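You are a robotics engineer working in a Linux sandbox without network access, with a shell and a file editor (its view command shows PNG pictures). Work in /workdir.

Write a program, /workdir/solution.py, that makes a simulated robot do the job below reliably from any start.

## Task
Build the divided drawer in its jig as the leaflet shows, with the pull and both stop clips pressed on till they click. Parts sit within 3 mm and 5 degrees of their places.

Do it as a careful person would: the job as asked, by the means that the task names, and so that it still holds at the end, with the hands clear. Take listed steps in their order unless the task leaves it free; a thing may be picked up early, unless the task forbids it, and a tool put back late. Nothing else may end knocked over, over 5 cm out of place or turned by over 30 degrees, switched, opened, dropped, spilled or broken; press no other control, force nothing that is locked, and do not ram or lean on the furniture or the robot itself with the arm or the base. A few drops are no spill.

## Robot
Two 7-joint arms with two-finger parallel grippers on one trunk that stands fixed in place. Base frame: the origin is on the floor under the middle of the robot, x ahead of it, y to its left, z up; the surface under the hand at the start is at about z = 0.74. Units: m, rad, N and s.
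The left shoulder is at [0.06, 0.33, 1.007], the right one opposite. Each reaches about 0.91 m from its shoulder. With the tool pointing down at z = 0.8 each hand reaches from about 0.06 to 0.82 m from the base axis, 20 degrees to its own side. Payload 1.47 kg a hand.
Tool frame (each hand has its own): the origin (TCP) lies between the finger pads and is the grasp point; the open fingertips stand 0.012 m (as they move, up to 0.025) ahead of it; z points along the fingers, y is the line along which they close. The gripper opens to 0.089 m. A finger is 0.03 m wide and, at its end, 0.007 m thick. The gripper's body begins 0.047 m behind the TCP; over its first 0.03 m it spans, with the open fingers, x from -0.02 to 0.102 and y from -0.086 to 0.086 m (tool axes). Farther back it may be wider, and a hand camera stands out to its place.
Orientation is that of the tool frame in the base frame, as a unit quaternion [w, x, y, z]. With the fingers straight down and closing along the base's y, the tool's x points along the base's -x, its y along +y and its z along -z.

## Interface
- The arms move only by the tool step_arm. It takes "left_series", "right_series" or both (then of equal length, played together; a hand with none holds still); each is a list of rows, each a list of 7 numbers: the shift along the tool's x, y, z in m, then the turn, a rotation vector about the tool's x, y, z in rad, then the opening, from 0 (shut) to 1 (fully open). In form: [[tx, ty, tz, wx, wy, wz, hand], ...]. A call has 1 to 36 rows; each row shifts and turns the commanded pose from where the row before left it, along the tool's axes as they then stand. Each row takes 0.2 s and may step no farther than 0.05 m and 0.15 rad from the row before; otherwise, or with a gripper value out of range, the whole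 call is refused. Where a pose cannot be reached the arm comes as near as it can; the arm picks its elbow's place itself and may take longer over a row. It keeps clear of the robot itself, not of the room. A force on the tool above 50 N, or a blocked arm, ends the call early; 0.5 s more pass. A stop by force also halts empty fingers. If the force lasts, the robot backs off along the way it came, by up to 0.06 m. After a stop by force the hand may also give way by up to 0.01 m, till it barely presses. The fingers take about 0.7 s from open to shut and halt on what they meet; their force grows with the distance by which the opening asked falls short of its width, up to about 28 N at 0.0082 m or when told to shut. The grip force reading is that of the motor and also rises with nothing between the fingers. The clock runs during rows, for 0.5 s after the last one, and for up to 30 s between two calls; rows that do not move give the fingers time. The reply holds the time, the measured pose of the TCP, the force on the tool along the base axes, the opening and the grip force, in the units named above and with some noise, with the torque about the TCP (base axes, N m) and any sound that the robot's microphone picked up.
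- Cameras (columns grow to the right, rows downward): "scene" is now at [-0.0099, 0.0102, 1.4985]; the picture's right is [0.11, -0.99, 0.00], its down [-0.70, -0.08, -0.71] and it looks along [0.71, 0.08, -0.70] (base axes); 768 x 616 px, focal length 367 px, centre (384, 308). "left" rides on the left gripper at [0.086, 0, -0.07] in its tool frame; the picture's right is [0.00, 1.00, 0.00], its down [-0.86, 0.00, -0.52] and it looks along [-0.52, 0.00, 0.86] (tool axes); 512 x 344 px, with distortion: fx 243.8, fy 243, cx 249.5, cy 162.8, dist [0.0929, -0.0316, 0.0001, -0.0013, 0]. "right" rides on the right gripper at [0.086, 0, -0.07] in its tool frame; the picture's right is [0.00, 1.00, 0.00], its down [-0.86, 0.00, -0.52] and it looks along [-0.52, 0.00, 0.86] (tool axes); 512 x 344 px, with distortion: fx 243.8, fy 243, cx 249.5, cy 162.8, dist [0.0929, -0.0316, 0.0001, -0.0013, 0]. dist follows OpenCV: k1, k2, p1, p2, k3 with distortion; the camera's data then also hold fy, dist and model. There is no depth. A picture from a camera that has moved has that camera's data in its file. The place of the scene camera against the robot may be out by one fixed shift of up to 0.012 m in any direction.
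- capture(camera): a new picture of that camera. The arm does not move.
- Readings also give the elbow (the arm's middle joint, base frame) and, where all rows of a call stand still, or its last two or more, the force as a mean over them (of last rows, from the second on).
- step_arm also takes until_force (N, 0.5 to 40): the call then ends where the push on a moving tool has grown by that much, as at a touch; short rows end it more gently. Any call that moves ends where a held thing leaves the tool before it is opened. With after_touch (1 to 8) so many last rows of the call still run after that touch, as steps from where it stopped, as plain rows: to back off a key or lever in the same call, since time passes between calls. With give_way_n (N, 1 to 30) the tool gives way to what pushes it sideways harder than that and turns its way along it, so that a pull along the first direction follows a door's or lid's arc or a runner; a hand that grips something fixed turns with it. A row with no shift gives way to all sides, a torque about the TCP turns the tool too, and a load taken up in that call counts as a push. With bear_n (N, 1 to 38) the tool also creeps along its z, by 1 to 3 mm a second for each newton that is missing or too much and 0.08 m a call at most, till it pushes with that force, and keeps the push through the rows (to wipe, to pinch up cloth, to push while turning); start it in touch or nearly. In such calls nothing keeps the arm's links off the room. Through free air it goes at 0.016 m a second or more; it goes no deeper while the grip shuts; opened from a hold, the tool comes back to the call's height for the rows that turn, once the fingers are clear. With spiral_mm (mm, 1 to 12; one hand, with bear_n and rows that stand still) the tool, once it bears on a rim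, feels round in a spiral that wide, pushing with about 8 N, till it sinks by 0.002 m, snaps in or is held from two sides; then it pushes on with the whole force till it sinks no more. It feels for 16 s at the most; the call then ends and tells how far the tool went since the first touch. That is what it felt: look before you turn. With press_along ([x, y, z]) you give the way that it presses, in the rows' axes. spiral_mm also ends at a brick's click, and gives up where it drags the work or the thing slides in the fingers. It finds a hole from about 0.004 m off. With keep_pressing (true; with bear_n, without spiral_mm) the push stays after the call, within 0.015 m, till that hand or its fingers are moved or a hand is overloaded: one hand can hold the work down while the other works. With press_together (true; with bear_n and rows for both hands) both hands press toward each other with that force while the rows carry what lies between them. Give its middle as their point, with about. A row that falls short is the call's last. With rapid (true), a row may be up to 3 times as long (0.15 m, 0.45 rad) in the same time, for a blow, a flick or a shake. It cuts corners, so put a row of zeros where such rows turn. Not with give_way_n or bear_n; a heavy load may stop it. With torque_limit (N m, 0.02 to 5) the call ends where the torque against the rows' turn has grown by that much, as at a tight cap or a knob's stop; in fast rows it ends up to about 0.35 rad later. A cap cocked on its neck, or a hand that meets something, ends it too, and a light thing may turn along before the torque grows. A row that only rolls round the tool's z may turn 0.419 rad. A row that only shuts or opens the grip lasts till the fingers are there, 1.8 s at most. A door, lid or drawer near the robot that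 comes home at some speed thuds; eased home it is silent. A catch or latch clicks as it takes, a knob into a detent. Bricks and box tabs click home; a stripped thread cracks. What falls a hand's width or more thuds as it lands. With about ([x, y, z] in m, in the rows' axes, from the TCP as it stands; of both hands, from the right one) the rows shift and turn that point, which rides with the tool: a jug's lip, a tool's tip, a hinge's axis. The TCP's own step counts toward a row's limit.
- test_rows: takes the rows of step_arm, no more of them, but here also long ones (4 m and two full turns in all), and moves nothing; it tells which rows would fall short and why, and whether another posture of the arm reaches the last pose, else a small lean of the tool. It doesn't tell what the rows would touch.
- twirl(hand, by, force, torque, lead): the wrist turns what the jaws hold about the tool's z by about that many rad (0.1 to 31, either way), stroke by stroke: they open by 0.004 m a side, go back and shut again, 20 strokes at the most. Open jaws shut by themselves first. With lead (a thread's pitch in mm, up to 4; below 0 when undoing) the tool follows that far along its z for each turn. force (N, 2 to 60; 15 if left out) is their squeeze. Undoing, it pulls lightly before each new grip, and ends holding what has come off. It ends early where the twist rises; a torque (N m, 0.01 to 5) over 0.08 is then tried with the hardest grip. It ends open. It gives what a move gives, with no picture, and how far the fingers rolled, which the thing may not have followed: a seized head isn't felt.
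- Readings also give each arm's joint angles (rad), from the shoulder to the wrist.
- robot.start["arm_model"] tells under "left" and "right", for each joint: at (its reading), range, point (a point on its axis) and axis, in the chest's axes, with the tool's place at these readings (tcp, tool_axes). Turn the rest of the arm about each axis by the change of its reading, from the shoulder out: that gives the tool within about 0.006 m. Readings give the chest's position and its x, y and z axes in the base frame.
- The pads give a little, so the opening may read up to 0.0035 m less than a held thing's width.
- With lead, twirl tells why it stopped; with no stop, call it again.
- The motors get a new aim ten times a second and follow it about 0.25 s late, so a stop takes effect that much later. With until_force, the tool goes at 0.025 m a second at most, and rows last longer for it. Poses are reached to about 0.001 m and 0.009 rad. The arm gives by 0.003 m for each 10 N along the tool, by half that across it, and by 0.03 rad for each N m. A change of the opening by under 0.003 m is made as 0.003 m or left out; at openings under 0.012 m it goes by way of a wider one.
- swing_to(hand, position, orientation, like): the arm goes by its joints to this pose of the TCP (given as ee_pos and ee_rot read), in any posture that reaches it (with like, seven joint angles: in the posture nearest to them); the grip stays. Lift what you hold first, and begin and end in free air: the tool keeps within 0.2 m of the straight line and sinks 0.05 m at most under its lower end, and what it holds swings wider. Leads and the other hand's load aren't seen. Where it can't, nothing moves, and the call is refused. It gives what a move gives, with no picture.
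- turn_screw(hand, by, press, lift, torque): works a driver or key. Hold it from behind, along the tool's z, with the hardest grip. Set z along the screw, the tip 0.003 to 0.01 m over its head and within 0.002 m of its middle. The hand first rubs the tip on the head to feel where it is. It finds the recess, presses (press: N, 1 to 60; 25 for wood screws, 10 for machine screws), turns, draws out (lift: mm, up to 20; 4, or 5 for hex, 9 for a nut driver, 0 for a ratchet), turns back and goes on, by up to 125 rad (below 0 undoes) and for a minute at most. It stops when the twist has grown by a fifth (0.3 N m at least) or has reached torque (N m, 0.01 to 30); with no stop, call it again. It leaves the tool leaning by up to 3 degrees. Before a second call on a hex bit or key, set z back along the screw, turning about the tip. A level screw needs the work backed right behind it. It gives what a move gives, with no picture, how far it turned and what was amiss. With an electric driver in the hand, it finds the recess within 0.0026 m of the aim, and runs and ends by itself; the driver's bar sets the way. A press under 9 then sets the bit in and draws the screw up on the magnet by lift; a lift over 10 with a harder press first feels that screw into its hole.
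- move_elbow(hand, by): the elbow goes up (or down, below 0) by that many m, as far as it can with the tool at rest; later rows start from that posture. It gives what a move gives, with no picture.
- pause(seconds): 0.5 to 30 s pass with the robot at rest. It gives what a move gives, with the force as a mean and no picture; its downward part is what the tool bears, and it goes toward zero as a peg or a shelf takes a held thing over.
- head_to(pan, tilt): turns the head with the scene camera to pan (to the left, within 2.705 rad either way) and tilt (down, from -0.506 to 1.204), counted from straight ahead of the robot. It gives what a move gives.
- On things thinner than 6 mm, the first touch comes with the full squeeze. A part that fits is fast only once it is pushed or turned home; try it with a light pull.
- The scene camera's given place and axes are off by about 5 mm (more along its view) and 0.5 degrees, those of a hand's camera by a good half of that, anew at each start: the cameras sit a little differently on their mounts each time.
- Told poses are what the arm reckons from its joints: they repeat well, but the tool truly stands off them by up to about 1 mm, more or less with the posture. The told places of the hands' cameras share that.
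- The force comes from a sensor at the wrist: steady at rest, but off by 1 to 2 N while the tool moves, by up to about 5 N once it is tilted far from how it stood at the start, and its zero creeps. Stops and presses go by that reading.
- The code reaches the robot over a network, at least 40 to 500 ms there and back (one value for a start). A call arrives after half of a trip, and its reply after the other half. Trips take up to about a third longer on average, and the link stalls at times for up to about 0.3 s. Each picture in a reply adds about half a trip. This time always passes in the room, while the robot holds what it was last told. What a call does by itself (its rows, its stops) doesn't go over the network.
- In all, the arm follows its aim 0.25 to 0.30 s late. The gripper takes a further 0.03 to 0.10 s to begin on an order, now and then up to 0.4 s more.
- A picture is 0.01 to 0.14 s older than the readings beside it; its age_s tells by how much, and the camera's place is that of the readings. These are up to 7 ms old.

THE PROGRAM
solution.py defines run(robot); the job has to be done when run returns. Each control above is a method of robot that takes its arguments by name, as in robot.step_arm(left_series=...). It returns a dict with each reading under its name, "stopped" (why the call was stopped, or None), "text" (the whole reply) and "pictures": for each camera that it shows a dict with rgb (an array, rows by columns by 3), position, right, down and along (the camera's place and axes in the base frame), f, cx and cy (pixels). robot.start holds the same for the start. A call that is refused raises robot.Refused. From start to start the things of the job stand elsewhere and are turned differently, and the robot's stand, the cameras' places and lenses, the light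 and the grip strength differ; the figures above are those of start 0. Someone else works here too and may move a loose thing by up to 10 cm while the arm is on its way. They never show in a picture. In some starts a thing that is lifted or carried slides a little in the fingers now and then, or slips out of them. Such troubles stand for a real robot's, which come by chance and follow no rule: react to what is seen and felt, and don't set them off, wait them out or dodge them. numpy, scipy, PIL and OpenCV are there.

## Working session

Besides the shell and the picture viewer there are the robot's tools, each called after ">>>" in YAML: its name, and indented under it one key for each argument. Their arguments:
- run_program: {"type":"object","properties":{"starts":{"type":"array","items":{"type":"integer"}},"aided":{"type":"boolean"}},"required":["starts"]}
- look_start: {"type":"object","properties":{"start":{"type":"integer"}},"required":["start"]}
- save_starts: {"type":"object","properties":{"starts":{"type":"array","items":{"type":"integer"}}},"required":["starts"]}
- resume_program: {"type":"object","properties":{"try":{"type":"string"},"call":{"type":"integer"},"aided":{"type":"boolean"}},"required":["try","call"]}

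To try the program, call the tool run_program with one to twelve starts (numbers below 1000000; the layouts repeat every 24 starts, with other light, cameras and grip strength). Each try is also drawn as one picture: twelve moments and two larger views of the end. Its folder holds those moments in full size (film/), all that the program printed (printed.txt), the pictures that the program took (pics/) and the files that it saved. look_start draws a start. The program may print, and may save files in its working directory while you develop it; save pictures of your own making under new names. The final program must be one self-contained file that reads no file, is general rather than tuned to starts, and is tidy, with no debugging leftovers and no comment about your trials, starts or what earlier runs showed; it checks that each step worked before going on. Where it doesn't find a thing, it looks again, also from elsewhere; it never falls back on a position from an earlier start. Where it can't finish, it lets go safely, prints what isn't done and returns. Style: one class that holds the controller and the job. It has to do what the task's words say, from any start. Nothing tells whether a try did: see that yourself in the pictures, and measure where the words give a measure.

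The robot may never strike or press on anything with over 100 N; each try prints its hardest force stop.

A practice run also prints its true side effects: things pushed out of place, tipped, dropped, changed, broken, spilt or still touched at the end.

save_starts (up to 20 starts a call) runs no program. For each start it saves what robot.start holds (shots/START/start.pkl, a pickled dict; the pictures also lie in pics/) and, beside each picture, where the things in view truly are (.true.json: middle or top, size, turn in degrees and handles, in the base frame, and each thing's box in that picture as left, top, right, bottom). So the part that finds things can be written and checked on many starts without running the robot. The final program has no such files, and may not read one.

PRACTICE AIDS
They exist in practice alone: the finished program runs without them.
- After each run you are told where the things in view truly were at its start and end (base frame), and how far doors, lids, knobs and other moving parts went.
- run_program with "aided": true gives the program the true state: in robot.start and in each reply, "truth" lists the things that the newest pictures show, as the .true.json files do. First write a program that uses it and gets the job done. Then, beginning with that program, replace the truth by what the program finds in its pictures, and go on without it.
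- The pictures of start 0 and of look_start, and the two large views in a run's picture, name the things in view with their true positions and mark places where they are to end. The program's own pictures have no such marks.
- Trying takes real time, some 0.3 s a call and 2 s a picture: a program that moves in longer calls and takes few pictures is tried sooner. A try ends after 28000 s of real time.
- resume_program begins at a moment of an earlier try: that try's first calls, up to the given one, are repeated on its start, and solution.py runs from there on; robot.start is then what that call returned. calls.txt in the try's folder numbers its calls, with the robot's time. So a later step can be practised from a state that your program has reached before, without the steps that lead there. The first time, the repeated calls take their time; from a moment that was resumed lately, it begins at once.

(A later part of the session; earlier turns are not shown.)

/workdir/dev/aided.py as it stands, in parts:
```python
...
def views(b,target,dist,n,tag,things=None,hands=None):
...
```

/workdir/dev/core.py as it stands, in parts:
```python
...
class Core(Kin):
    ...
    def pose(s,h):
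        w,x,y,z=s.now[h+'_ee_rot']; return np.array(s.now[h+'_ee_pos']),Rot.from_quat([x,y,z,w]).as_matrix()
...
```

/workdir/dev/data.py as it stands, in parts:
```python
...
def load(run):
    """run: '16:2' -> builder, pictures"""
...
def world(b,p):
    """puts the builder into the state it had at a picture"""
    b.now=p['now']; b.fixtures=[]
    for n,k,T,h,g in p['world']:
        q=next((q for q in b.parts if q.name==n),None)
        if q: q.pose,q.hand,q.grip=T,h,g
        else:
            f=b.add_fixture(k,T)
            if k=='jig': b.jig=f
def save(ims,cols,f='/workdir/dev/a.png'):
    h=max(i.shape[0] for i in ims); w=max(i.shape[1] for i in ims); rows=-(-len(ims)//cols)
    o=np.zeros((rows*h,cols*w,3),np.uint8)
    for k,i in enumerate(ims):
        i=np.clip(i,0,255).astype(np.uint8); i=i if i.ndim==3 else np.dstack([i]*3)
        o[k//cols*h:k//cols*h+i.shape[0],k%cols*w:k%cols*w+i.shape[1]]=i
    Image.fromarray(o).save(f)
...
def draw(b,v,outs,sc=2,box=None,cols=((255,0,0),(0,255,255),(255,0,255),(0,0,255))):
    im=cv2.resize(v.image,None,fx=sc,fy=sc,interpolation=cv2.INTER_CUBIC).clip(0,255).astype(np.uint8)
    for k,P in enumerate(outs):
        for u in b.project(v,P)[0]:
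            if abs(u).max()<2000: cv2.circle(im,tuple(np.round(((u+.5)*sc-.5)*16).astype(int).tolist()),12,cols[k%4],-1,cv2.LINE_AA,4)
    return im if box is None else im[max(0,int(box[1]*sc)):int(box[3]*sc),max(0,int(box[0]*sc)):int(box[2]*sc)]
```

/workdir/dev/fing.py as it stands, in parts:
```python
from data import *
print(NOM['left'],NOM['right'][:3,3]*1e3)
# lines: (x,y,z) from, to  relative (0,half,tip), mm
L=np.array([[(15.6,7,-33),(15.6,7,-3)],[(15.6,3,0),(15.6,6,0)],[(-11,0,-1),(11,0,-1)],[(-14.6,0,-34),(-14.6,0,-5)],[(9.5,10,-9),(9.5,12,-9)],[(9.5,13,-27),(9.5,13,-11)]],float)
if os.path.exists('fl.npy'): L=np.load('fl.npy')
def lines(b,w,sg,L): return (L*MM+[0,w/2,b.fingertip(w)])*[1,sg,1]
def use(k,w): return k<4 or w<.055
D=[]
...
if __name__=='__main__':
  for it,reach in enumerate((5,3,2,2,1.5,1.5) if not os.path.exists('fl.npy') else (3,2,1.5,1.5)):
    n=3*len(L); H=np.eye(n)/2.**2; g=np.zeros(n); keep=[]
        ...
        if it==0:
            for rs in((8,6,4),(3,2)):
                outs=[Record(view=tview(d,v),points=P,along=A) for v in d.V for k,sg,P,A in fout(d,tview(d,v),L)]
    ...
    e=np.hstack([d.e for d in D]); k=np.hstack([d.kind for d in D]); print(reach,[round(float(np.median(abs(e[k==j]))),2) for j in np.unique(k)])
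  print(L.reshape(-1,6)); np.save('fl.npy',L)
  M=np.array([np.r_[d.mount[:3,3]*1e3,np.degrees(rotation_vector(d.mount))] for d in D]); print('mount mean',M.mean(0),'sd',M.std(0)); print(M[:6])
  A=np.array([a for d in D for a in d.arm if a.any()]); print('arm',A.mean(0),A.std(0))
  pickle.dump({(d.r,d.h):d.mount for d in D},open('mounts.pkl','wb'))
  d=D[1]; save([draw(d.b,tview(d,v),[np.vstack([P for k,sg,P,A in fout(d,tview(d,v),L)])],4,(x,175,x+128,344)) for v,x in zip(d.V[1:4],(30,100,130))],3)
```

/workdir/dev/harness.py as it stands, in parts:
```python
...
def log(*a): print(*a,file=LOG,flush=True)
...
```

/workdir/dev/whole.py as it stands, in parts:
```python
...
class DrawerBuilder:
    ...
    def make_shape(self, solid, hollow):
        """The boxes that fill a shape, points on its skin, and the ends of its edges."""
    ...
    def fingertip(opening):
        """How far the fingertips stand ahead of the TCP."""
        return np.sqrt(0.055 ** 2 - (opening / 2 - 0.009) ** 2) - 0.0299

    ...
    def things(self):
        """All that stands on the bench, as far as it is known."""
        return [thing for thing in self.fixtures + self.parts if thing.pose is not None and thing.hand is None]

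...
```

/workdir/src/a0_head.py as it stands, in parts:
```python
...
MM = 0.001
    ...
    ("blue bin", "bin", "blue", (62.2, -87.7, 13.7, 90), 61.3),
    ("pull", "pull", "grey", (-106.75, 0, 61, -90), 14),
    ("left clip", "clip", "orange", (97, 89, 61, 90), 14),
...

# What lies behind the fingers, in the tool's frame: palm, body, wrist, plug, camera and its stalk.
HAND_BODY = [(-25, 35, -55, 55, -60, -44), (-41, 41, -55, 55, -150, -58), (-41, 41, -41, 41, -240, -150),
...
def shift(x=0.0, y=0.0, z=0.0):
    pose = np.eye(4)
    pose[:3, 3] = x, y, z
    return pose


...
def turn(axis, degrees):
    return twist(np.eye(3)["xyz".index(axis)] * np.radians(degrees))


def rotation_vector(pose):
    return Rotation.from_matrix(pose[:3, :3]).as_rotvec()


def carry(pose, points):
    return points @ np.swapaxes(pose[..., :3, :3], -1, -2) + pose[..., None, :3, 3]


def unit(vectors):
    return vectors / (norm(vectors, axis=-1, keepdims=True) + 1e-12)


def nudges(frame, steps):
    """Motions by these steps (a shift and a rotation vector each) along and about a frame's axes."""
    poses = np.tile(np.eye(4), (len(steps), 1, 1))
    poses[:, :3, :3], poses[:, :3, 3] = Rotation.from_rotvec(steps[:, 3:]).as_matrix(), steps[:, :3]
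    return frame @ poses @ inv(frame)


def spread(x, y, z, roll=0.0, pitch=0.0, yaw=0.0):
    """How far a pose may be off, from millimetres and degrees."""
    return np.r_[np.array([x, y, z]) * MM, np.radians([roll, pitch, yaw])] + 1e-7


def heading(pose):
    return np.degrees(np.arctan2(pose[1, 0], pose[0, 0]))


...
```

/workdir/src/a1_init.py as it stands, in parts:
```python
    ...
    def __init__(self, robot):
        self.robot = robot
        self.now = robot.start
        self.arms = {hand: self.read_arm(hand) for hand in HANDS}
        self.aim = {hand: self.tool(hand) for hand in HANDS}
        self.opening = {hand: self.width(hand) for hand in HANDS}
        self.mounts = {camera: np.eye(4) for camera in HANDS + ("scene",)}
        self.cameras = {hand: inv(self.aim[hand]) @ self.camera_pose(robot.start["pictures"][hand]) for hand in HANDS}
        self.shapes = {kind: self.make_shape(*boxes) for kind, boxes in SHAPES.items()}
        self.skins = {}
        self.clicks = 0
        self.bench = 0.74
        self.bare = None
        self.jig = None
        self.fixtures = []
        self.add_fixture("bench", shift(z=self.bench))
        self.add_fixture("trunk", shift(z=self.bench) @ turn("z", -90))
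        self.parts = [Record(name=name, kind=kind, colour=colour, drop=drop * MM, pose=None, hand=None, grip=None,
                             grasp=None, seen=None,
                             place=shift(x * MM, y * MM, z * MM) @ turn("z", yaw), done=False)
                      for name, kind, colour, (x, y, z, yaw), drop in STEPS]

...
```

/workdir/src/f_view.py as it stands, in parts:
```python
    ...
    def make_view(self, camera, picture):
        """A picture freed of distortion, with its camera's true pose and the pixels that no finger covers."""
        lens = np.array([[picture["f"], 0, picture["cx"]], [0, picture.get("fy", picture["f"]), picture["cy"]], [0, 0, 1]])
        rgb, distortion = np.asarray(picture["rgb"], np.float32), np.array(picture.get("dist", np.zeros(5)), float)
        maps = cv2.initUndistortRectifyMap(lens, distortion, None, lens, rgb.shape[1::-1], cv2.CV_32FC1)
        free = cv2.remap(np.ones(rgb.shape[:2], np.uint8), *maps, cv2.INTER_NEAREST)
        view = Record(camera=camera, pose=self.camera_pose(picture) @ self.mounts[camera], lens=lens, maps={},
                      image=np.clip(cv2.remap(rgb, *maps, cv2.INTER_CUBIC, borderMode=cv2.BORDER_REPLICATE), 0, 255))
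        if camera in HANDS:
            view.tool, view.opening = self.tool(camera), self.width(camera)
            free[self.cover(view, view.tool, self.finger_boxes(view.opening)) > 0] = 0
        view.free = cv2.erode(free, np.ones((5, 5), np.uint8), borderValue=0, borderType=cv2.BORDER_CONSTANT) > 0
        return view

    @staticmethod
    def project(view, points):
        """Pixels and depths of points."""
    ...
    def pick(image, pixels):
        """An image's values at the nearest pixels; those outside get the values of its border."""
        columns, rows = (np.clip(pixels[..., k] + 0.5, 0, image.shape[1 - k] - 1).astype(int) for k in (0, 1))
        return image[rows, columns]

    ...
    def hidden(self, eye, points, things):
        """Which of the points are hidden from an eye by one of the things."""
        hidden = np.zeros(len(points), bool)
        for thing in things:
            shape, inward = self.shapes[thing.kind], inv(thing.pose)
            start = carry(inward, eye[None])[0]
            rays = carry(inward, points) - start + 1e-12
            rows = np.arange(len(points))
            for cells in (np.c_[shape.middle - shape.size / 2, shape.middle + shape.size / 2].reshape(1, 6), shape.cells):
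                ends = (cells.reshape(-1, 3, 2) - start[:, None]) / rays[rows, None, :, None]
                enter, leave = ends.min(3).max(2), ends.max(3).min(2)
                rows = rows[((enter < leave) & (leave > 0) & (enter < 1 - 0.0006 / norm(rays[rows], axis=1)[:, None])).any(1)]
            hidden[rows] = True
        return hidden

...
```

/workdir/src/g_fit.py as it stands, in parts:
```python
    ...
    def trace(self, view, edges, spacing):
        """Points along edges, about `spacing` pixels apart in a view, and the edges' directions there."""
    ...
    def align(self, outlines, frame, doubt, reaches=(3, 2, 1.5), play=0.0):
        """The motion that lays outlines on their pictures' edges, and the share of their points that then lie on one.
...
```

View /workdir/dev/a.png

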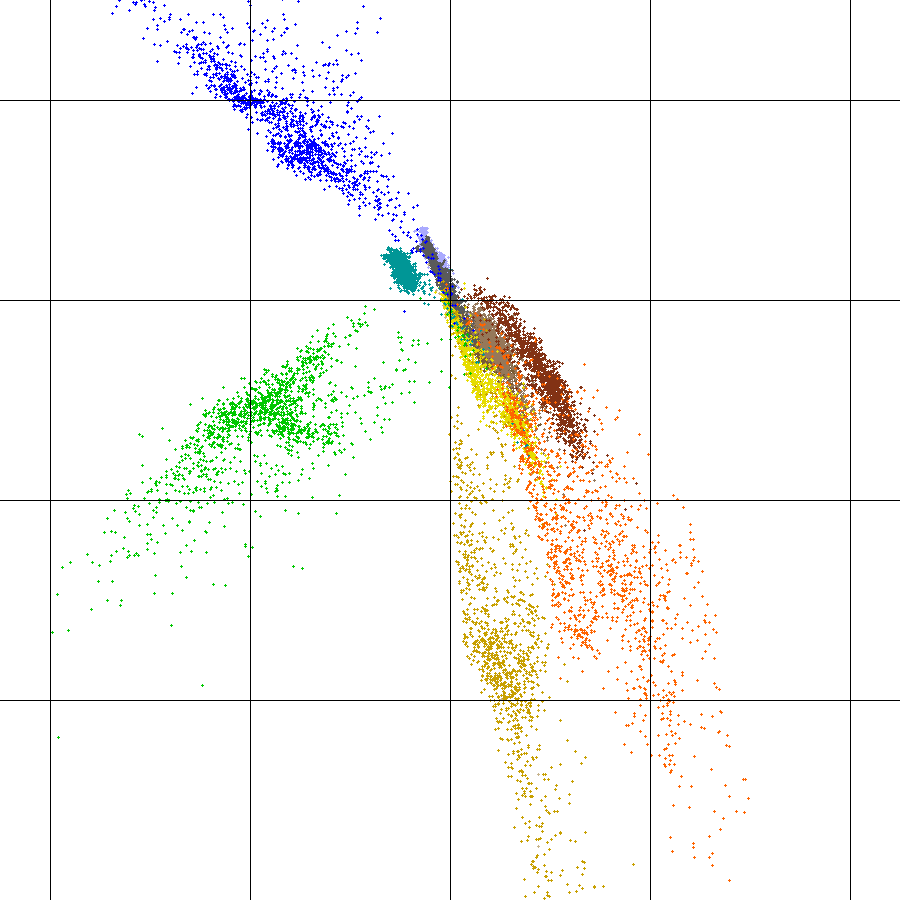

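```bash
cd /workdir/dev; python3 - <<'E'
import pickle,numpy as np
S=pickle.load(open('col.pkl','rb'))
for k,ks in dict(bench=['bench'],beech=['jig','rack'],pale=['pale'],white=['white','grey'],brown=['brown'],felt=['felt'],green=['green'],yellow=['yellow'],blue=['blue'],orange=['orange'],finger=['finger']).items():
    x=np.vstack([np.vstack(S[j])[np.random.randint(len(np.vstack(S[j])),size=3000)] for j in ks]); w=np.ones(len(x))
    for i in range(8):
        m=np.average(x,0,w); C=np.cov(x.T,aweights=w); d=np.einsum('ij,jk,ik->i',x-m,np.linalg.inv(C),x-m); w=(d<12)*1.
    e,V=np.linalg.eigh(C[:2,:2]); print(k,m.round(2),'angle',round(np.degrees(np.arctan2(V[1,1],V[0,1]))%180),np.sqrt(e[::-1]).round(3),np.sqrt(C[2,2]).round(2))
E
cd ..; python3 - <<'E'
def sub(f,a,b):
    s=open(f).read(); assert s.count(a)==1,(f,a,s.count(a)); open(f,'w').write(s.replace(a,b))
sub('src/a0_head.py','''# What lies behind''','''# Colours against the bench's, as logarithms: red over green, blue over green and brightness; the direction
# (degrees) in which the first two vary most; and how much they vary along it, across it and in brightness.
COLOURS = {
    "bench": (0, 0, -0.03, 115, 0.03, 0.012, 0.16),
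    "beech": (0.1, -0.12, -0.5, 115, 0.055, 0.025, 0.32),
    "pale": (0.06, -0.16, -0.17, 117, 0.12, 0.018, 0.27),
    "white": (-0.04, 0.105, -0.1, 120, 0.04, 0.014, 0.25),
    "brown": (0.23, -0.18, -0.67, 123, 0.11, 0.03, 0.33),
    "felt": (-0.12, 0.07, -0.3, 110, 0.03, 0.018, 0.18),
    "green": (-0.46, -0.31, -0.75, 30, 0.17, 0.09, 0.45),
    "yellow": (0.15, -0.95, -0.32, 96, 0.35, 0.07, 0.3),
    "blue": (-0.42, 0.45, -0.63, 139, 0.17, 0.06, 0.42),
    "orange": (0.36, -0.62, -0.13, 118, 0.24, 0.06, 0.22),
    "finger": (0.03, -0.03, -1.25, 120, 0.06, 0.03, 0.3),
}

# What lies behind''')
sub('src/a0_head.py','"pull", "pull", "grey"','"pull", "pull", "white"')
sub('src/f_view.py','''        return view

    @staticmethod
    def project''','''        view.tints = self.tints(view)
        return view

    def tints(self, view):
        """For each colour, how likely each pixel is to have it. The bare bench sets the white balance."""
        red, green, blue = np.log(cv2.GaussianBlur(view.image, (0, 0), 0.8) + 4).transpose(2, 0, 1)
        tones = np.dstack([red - green, blue - green, np.maximum(np.maximum(red, green), blue)])
        places = np.c_[self.bare[:, :2], np.full(len(self.bare), self.bench + MM)][self.bare[:, 2] > 0.02]
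        places = places[self.pick(view.free, self.project(view, places)[0])]
        places = places[~self.hidden(view.pose[:3, 3], places, self.things())]
        if len(places) > 40 or view.camera not in self.balance:
            samples = self.pick(tones, self.project(view, places)[0]) if len(places) else tones[view.free]
            self.balance[view.camera] = np.median(samples, axis=0)
        tones -= self.balance[view.camera]
        odds = {}
        for colour, (*middle, angle, along, across, bright) in COLOURS.items():
            axes = np.float32(turn("z", angle)[:3, :3] / [along, across, bright])
            odds[colour] = (1 + (((tones - np.float32(middle)) @ axes) ** 2).sum(2) / 8) ** -5.5 / (along * across * bright)
        odds["bench"] *= 3
        total = sum(odds.values()) + 0.05
        return {colour: np.float32(value / total) for colour, value in odds.items()}

    @staticmethod
    def project''')
sub('src/a1_init.py','''        self.bare = None
''','''        self.bare = np.array([(x, y, 0.1) for x in np.arange(0.45, 0.8, 0.02) for y in np.arange(-0.55, 0.55, 0.02)])
        self.balance = {}
        self.chance = np.random.default_rng(0)
''')
s=open('src/g_fit.py').read()
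s+='''    def cues(self, view, colour, blur):
        """Maps, blurred by so many pixels, of the edges' doubled direction, and of a colour's slope and presence."""
        if "edges" not in view.maps:
            smooth = cv2.GaussianBlur(view.image, (0, 0), 0.7)
            dx, dy = cv2.Scharr(smooth, -1, 1, 0) / 32, cv2.Scharr(smooth, -1, 0, 1) / 32
            doubled = (dx * dx - dy * dy + 2j * dx * dy).sum(2)
            slope, normal = np.sqrt(np.abs(doubled)), np.exp(0.5j * np.angle(doubled))
            rows, columns = np.indices(slope.shape)
            sides = [cv2.remap(slope, np.float32(columns + k * normal.real), np.float32(rows + k * normal.imag),
                               cv2.INTER_LINEAR) for k in (-1, 1)]
            clarity = slope / (smooth.mean(2) + 60) * 40
            edges = normal ** 2 * (slope >= np.maximum(*sides)) * view.free * clarity ** 2 / (1 + clarity ** 2)
            view.maps["edges"] = np.float32(np.dstack([edges.real, edges.imag]))
        if (colour, blur) not in view.maps:
            edges = cv2.GaussianBlur(view.maps["edges"], (0, 0), blur) * 2.5 * blur
            tint = cv2.GaussianBlur(view.tints[colour], (0, 0), blur)
            slopes = np.dstack(np.gradient(tint)[::-1]) * 2.5 * blur
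            maps = np.dstack([edges / np.maximum(norm(edges, axis=2, keepdims=True), 1), slopes, tint])
            view.maps[colour, blur] = cv2.copyMakeBorder(maps[1:-1, 1:-1], 1, 1, 1, 1, cv2.BORDER_CONSTANT)
        return view.maps[colour, blur]

    def likeness(self, outlines, colour, motions, blur):
        """How well the outlines of a thing of some colour match their pictures after each of these motions."""
        total, count = np.zeros(len(motions)), 0
        for outline in outlines:
            view = outline.view
            count += len(outline.points) + 0.3 * outline.missing + 3
            pixels, ahead = (self.project(view, carry(motions, points))[0]
                             for points in (outline.points, outline.points + outline.along * 1e-4))
            dx, dy = np.moveaxis(unit(ahead - pixels), 2, 0)
            cosine, sine, right, down, tint = np.moveaxis(self.pick(self.cues(view, colour, blur), pixels), 2, 0)
            total += (cosine * (dy * dy - dx * dx) - 2 * sine * dx * dy + outline.rim * (right * dy - down * dx)
                      + np.minimum(tint, 0.4)).sum(1)
        return total / count

    def climb(self, guess, outlines, colour, doubt, blur, rounds):
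        """Improves a guess, whose `motion` in its `frame` brought the outlines to where they are, by random steps."""
        undo = inv(nudges(guess.frame, guess.motion[None])[0])
        pixel = min(norm(outline.view.pose[:3, 3] - guess.frame[:3, 3]) / outline.view.lens[0, 0] for outline in outlines)
        finest = np.minimum(0.4 * blur * pixel / np.repeat([1, guess.size], 3), doubt)
        for _ in range(rounds):
            sizes = finest * (1.5 * doubt / finest) ** (self.chance.random((100, 6)) ** 2)
            steps = self.chance.normal(size=(100, 6)) * sizes * (self.chance.random((100, 6)) < 0.5)
            steps[0] = 0
            trials = guess.motion + steps
            scores = (self.likeness(outlines, colour, nudges(guess.frame, trials) @ undo, blur)
                      - 0.01 * ((trials / doubt) ** 2).sum(1))
            guess.motion, guess.score = trials[np.argmax(scores)], scores.max()

    def locate(self, part, seeds, views, doubt, others, frame=None, blurs=(3, 1.5)):
        """Guesses at a part's pose that start from seeds and match the views, the best first.

        `doubt` is how far a seed may be off, in the given frame or else in a level one at the part's middle.
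        """
        shape, guesses = self.shapes[part.kind], []
        for seed in seeds:
            level = shift(*carry(seed, shape.middle[None])[0]) @ turn("z", heading(seed))
            guesses.append(Record(kind=part.kind, pose=seed, seed=seed, frame=level if frame is None else frame,
                                  motion=np.zeros(6), size=shape.size.max() / 2))
        for blur in blurs:
            for guess in guesses:
                outlines = [self.outline(view, guess, others if len(guesses) < 12 else (), 2 * blur) for view in views]
                self.climb(guess, outlines, part.colour, doubt, blur, 3 if len(guesses) > 11 else 12)
                guess.pose = nudges(guess.frame, guess.motion[None])[0] @ guess.seed
            guesses = sorted(guesses, key=lambda guess: -guess.score)[:max(4, len(guesses) // 4)]
        for guess in guesses:
            outlines = [self.outline(view, guess, others, 2) for view in views]
            guess.pose = self.align(outlines, guess.frame, doubt, (2, 1.5), MM)[0] @ guess.pose
            guess.outlines = [self.outline(view, guess, others, 2) for view in views]
            guess.score = self.likeness(guess.outlines, part.colour, np.eye(4)[None], 1.5)[0]
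        return sorted(guesses, key=lambda guess: -guess.score)

'''
open('src/g_fit.py','w').write(s)
sub('dev/data.py',"        if q: q.pose","        if q: q.pose")
sub('dev/data.py',"            if k=='jig': b.jig=f\n","""            if k=='jig': b.jig=f
    g=np.array([(x,y) for x in np.arange(-.22,.3,.01) for y in np.arange(-.6,.6,.01)]); b.bare=np.c_[g+b.jig.pose[:2,3],np.full(len(g),.1)]
""")
E
cat > dev/t.py <<'E'
from data import *
C=dict(bench=(215,200,170),beech=(150,120,90),pale=(255,255,120),white=(255,255,255),brown=(120,30,20),felt=(0,150,150),green=(0,200,0),yellow=(200,160,0),blue=(0,0,255),orange=(255,100,0),finger=(40,40,40))
ims=[]
for r,ii in(('16:2',(0,5,11)),('16:13',(0,6,23)),('16:19',(0,12,24))):
    b,P=load(r)
    for i in ii:
        world(b,P[i]); t=time.time(); v=view(b,P[i]); t=time.time()-t
        im=sum(v.tints[c][...,None]*np.array(k) for c,k in C.items()); 
        if i==0: im=im[110:454,130:642]
        ims.append(im)
print(t); save(ims,3)
E
cd dev; python3 t.py
```

```text
bench [ 0. -0. -0.] angle 113 [0.032 0.004] 0.05
beech [ 0.1  -0.12 -0.48] angle 124 [0.046 0.018] 0.28
pale [ 0.07 -0.15 -0.19] angle 118 [0.143 0.018] 0.27
white [-0.04  0.09 -0.1 ] angle 115 [0.045 0.007] 0.18
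brown [ 0.23 -0.19 -0.67] angle 122 [0.111 0.02 ] 0.3
felt [-0.12  0.08 -0.3 ] angle 119 [0.026 0.011] 0.08
green [-0.49 -0.31 -0.71] angle 35 [0.164 0.06 ] 0.4
yellow [ 0.15 -0.97 -0.28] angle 99 [0.452 0.045] 0.25
blue [-0.41  0.44 -0.56] angle 139 [0.182 0.04 ] 0.36
orange [ 0.35 -0.61 -0.1 ] angle 114 [0.263 0.078] 0.16
finger [ 0.04 -0.03 -1.15] angle 119 [0.06  0.015] 0.19
0.06809663772583008
```

View /workdir/dev/a.png

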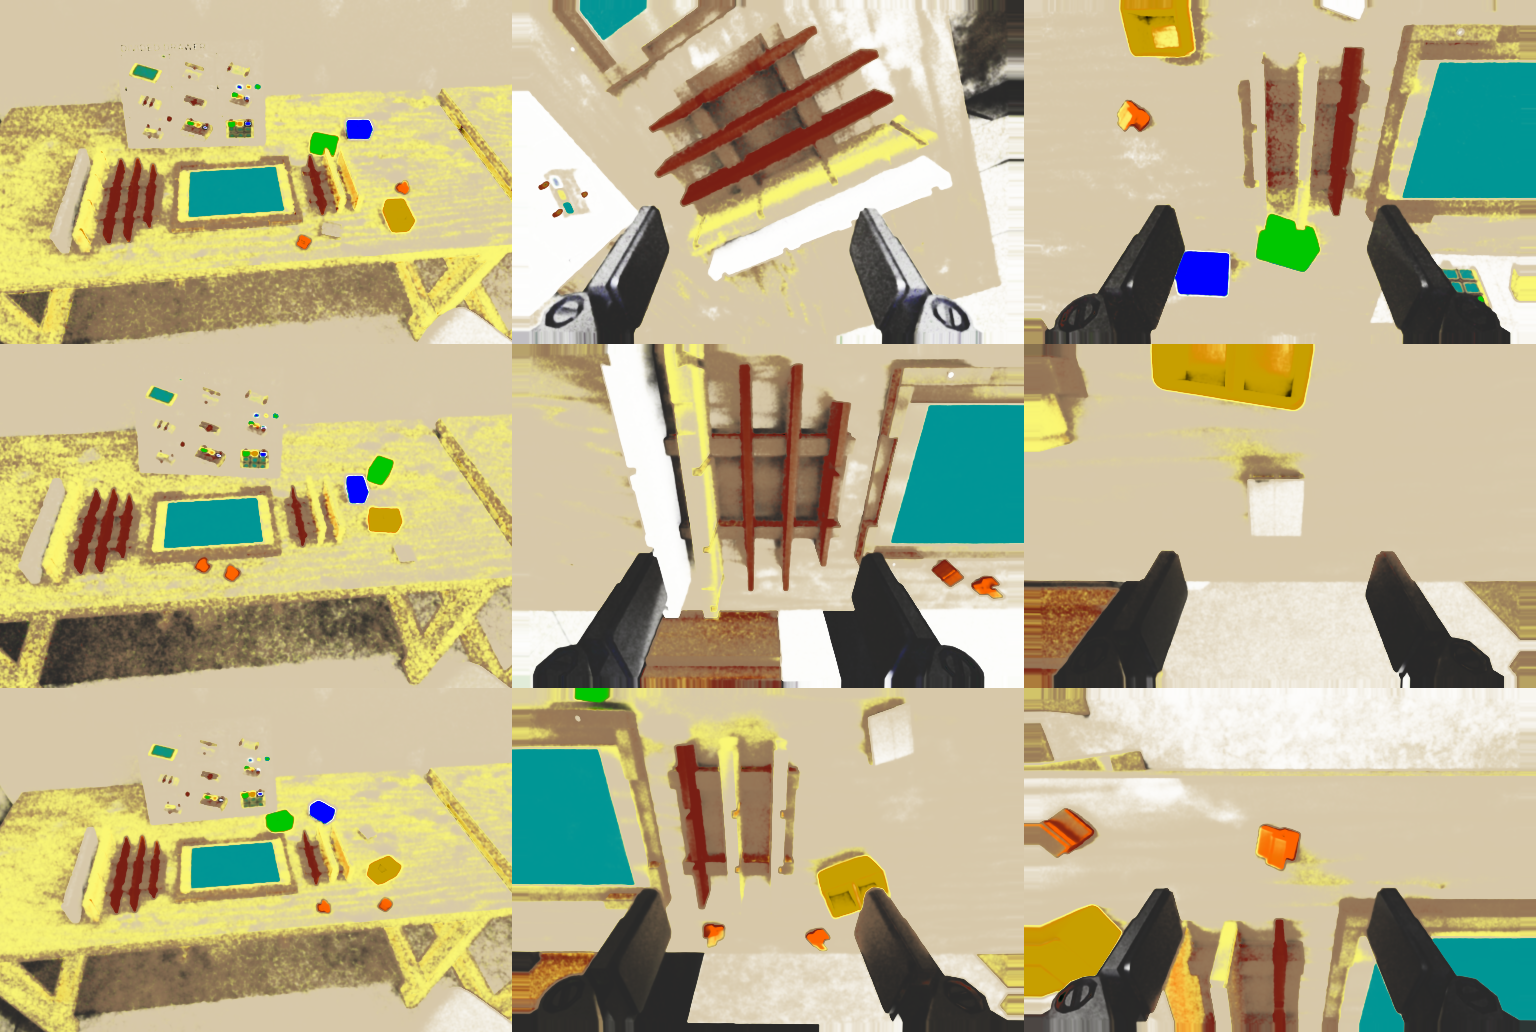

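```bash
cd /workdir; python3 - <<'E'
def sub(f,a,b):
    s=open(f).read(); assert s.count(a)==1,(f,a,s.count(a)); open(f,'w').write(s.replace(a,b))
sub('src/f_view.py','''        for thing in things:
            shape, inward''','''        for thing in (thing for thing in things if thing.kind not in ("trunk", "bench")):
            shape, inward''')
sub('src/a0_head.py','''# What lies behind''','''# The outline of a finger as its camera sees it: edges from the middle of the pad's end, anticlockwise.
FINGER_EDGES = [((7, 14, -27), (7, 14, -12)), ((15, 7, -17), (15, 7, -3)), ((15, 6.3, -1), (15, 2.7, -1)),
                ((11, 0.15, -0.5), (-11, 0.15, -0.5)), ((-15.7, 0.15, -5), (-15.7, 0.15, -28))]

# What lies behind''')
open('src/h_survey.py','w').write('''    # ------------------------------------------------------------------ getting to know the bench

    def finger_outlines(self, hand, views, motion):
        """The fingers' outlines in views, all in the tool's frame, after a motion of the fingers."""
        outlines = []
        for view in views:
            own = Record(pose=inv(view.tool) @ view.pose, lens=view.lens, image=view.image, tints=view.tints, free=True, maps={})
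            edges = np.array(FINGER_EDGES[int(view.opening > 0.055):]) * MM + [0, view.opening / 2, self.fingertip(view.opening)]
            points, along = self.trace(own, carry(motion, np.vstack([edges, edges[:, ::-1] * [1, -1, 1]])), 2)
            outlines.append(Record(view=own, points=points, along=along, rim=True, missing=0))
        return outlines

    def calibrate(self, hand, views):
        """Finds how a hand's camera truly sits, from where it sees the fingers at several openings."""
        guess, doubt = Record(frame=np.eye(4), motion=np.zeros(6), size=0.05), spread(3, 3, 3, 0.3, 0.3, 0.3)
        outlines = self.finger_outlines(hand, views, np.eye(4))
        for blur in (4, 2):
            self.climb(guess, outlines, "finger", doubt, blur, 15)
        motion = nudges(guess.frame, guess.motion[None])[0]
        correction, share = self.align(self.finger_outlines(hand, views, motion), guess.frame, doubt)
        camera = inv(views[0].tool) @ views[0].pose
        change = inv(camera) @ inv(correction @ motion) @ camera
        self.mounts[hand] = self.mounts[hand] @ change
        for view in views:
            view.pose = view.pose @ change
        return share

''')
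sub('src/g_fit.py','''        """Improves a guess, whose `motion` in its `frame` brought the outlines to where they are, by random steps."""
        undo = inv(nudges(guess.frame, guess.motion[None])[0])
''','''        """Improves the `motion` by which a guess moves its outlines, in its `frame`, by random steps."""
''')
sub('src/g_fit.py','nudges(guess.frame, trials) @ undo, blur)','nudges(guess.frame, trials), blur)')
sub('src/g_fit.py','''                self.climb(guess, outlines, part''','''                undo = guess.seed @ inv(guess.pose)
                for outline in outlines:
                    outline.points, outline.along = carry(undo, outline.points), outline.along @ undo[:3, :3].T
                self.climb(guess, outlines, part''')
s=open('dev/fing.py').read()
s=s.replace("print(NOM['left'],NOM['right'][:3,3]*1e3)\n","")
a=s.index("L=np.array(["); b=s.index("def lines")
s=s[:a]+"L=np.array(FINGER_EDGES,float)\n"+s[b:]
s=s.replace("return k<4 or w<.055","return k>0 or w<.055").replace("(5,3,2,2,1.5,1.5) if not os.path.exists('fl.npy') else (3,2,1.5,1.5)","(2,2,2,1.5,1.5,1.5)")
a=s.index("            for rs in"); b=s.index("        m=6+6")
s=s[:a]+"            V=[Record(**vars(v)) for v in d.V[:4]]; d.q=b.calibrate(d.h,V); d.mount=d.m0=b.mounts[d.h]; b.mounts[d.h]=np.eye(4)\n"+s[b:]
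s=s.replace("b,P=load(r)","b,P=load(r); b.mounts={k:np.eye(4) for k in b.mounts}").replace("; np.save('fl.npy',L)","").replace("; print(M[:6])","")
s=s[:s.index("  d=D[1]; save")]+'''  E=np.array([np.r_[(NOM['left']@d.m0@inv(d.mount)@inv(NOM['left']))[:3,3]*1e3,(NOM['left']@d.m0@inv(d.mount)@inv(NOM['left'])@[0,0,.09,1])[:3]*1e3-[0,0,90],np.degrees(rotation_vector(inv(d.m0)@d.mount)),d.q] for d in D])
  print('fingers only vs all: at tcp, 90 ahead, rot, share',E.mean(0),E.std(0),abs(E).max(0),E[:,-1].min(),sep='\\n')
'''
open('dev/fing.py','w').write(s)
E
cd dev; time python3 fing.py
```

```text
2 [0.13, 0.1, 1.02, 0.13, 0.14, 0.49]
2 [0.1, 0.1, 0.31, 0.12, 0.13, 0.14]
2 [0.1, 0.1, 0.11, 0.11, 0.13, 0.14]
1.5 [0.1, 0.11, 0.1, 0.11, 0.13, 0.14]
1.5 [0.1, 0.11, 0.1, 0.11, 0.12, 0.14]
1.5 [0.1, 0.11, 0.1, 0.11, 0.12, 0.13]
[[  7.06  14.01 -27.     7.06  14.01 -12.  ]
 [ 15.17   7.03 -17.    15.17   7.03  -3.  ]
 [ 14.68   6.3   -1.19  14.68   2.7   -1.19]
 [ 11.     0.13  -0.57 -11.     0.13  -0.57]
 [-15.42   0.15  -5.   -15.42   0.15 -28.  ]]
mount mean [-0.43  1.03 -0.31  0.06  0.06 -0.01] sd [1.64 1.39 3.11 0.17 0.15 0.17]
arm [-0.02  0.04 -0.02 -0.    0.   -0.  ] [0.54 0.55 0.58 0.03 0.02 0.02]
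fingers only vs all: at tcp, 90 ahead, rot, share
[-0.23  0.01  0.16 -0.16 -0.02  0.15 -0.05  0.04 -0.02  0.94]
[0.06 0.03 0.08 0.21 0.08 0.08 0.13 0.09 0.03 0.01]
[0.32 0.06 0.42 0.77 0.24 0.42 0.34 0.23 0.07 0.96]
0.9116712045319512
real	0m27.800s
user	0m32.955s
sys	0m2.582s
```

```bash
cd /workdir; python3 - <<'E'
def sub(f,a,b):
    s=open(f).read(); assert s.count(a)==1,(f,a,s.count(a)); open(f,'w').write(s.replace(a,b))
s=open('src/a0_head.py').read(); a=s.index('FINGER_EDGES ='); b=s.index('# What lies behind')
s=s[:a]+'''FINGER_EDGES = [((7.05, 14, -27), (7.05, 14, -12)), ((15.15, 7.03, -17), (15.15, 7.03, -3)),
                ((14.7, 6.3, -1.2), (14.7, 2.7, -1.2)), ((11, 0.13, -0.57), (-11, 0.13, -0.57)),
                ((-15.4, 0.15, -5), (-15.4, 0.15, -28))]

'''+s[b:]; open('src/a0_head.py','w').write(s)
sub('src/h_survey.py','spread(3, 3, 3, 0.3, 0.3, 0.3)','spread(3, 3, 3, 0.2, 0.2, 0.2)')
E
cat > dev/t.py <<'E'
from data import *
ims=[]
for r,ii in(('16:2',(1,)),('16:11',(1,2,7,8)),('16:4',(1,2,7,8,13,14))):
    b,P=load(r)
    for i in ii:
        world(b,P[-1]); lf=[t for t in b.fixtures if t.kind=='leaflet'][0]; world(b,P[i]); v=view(b,P[i]); b.shapes['sheet']=b.make_shape([(0,210,-.01,.01,0,300)],[])
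        o=b.outline(v,Record(kind='sheet',pose=lf.pose),(),6)
        ims.append((len(o.points),draw(b,v,[o.points],1)))
ims=[i for n,i in sorted(ims,key=lambda x:-x[0])[:3]]
for r in('16:2','16:11','16:4'):
    b,P=load(r); world(b,P[-1]); lf=[t for t in b.fixtures if t.kind=='leaflet'][0]; world(b,P[0]); v=view(b,P[0]); b.shapes['sheet']=b.make_shape([(0,210,-.01,.01,0,300)],[])
    u=b.project(v,b.jig.pose[None,:3,3])[0][0]
    ims.append(draw(b,v,[b.outline(v,Record(kind='sheet',pose=lf.pose),(),6).points,b.outline(v,Record(kind='felt',pose=b.jig.pose),(),6).points],1.7,(u[0]-150,u[1]-190,u[0]+150,u[1]+110)))
save(ims,3)
E
cd dev; python3 fing.py | tail -5; python3 t.py
```

```text
fingers only vs all: at tcp, 90 ahead, rot, share
[ 0.03  0.02  0.15 -0.07 -0.04  0.15  0.06  0.05 -0.01  0.98]
[0.04 0.03 0.05 0.24 0.09 0.05 0.16 0.1  0.03 0.01]
[0.13 0.06 0.25 0.65 0.16 0.25 0.46 0.18 0.09 0.99]
0.9458644929597086
```

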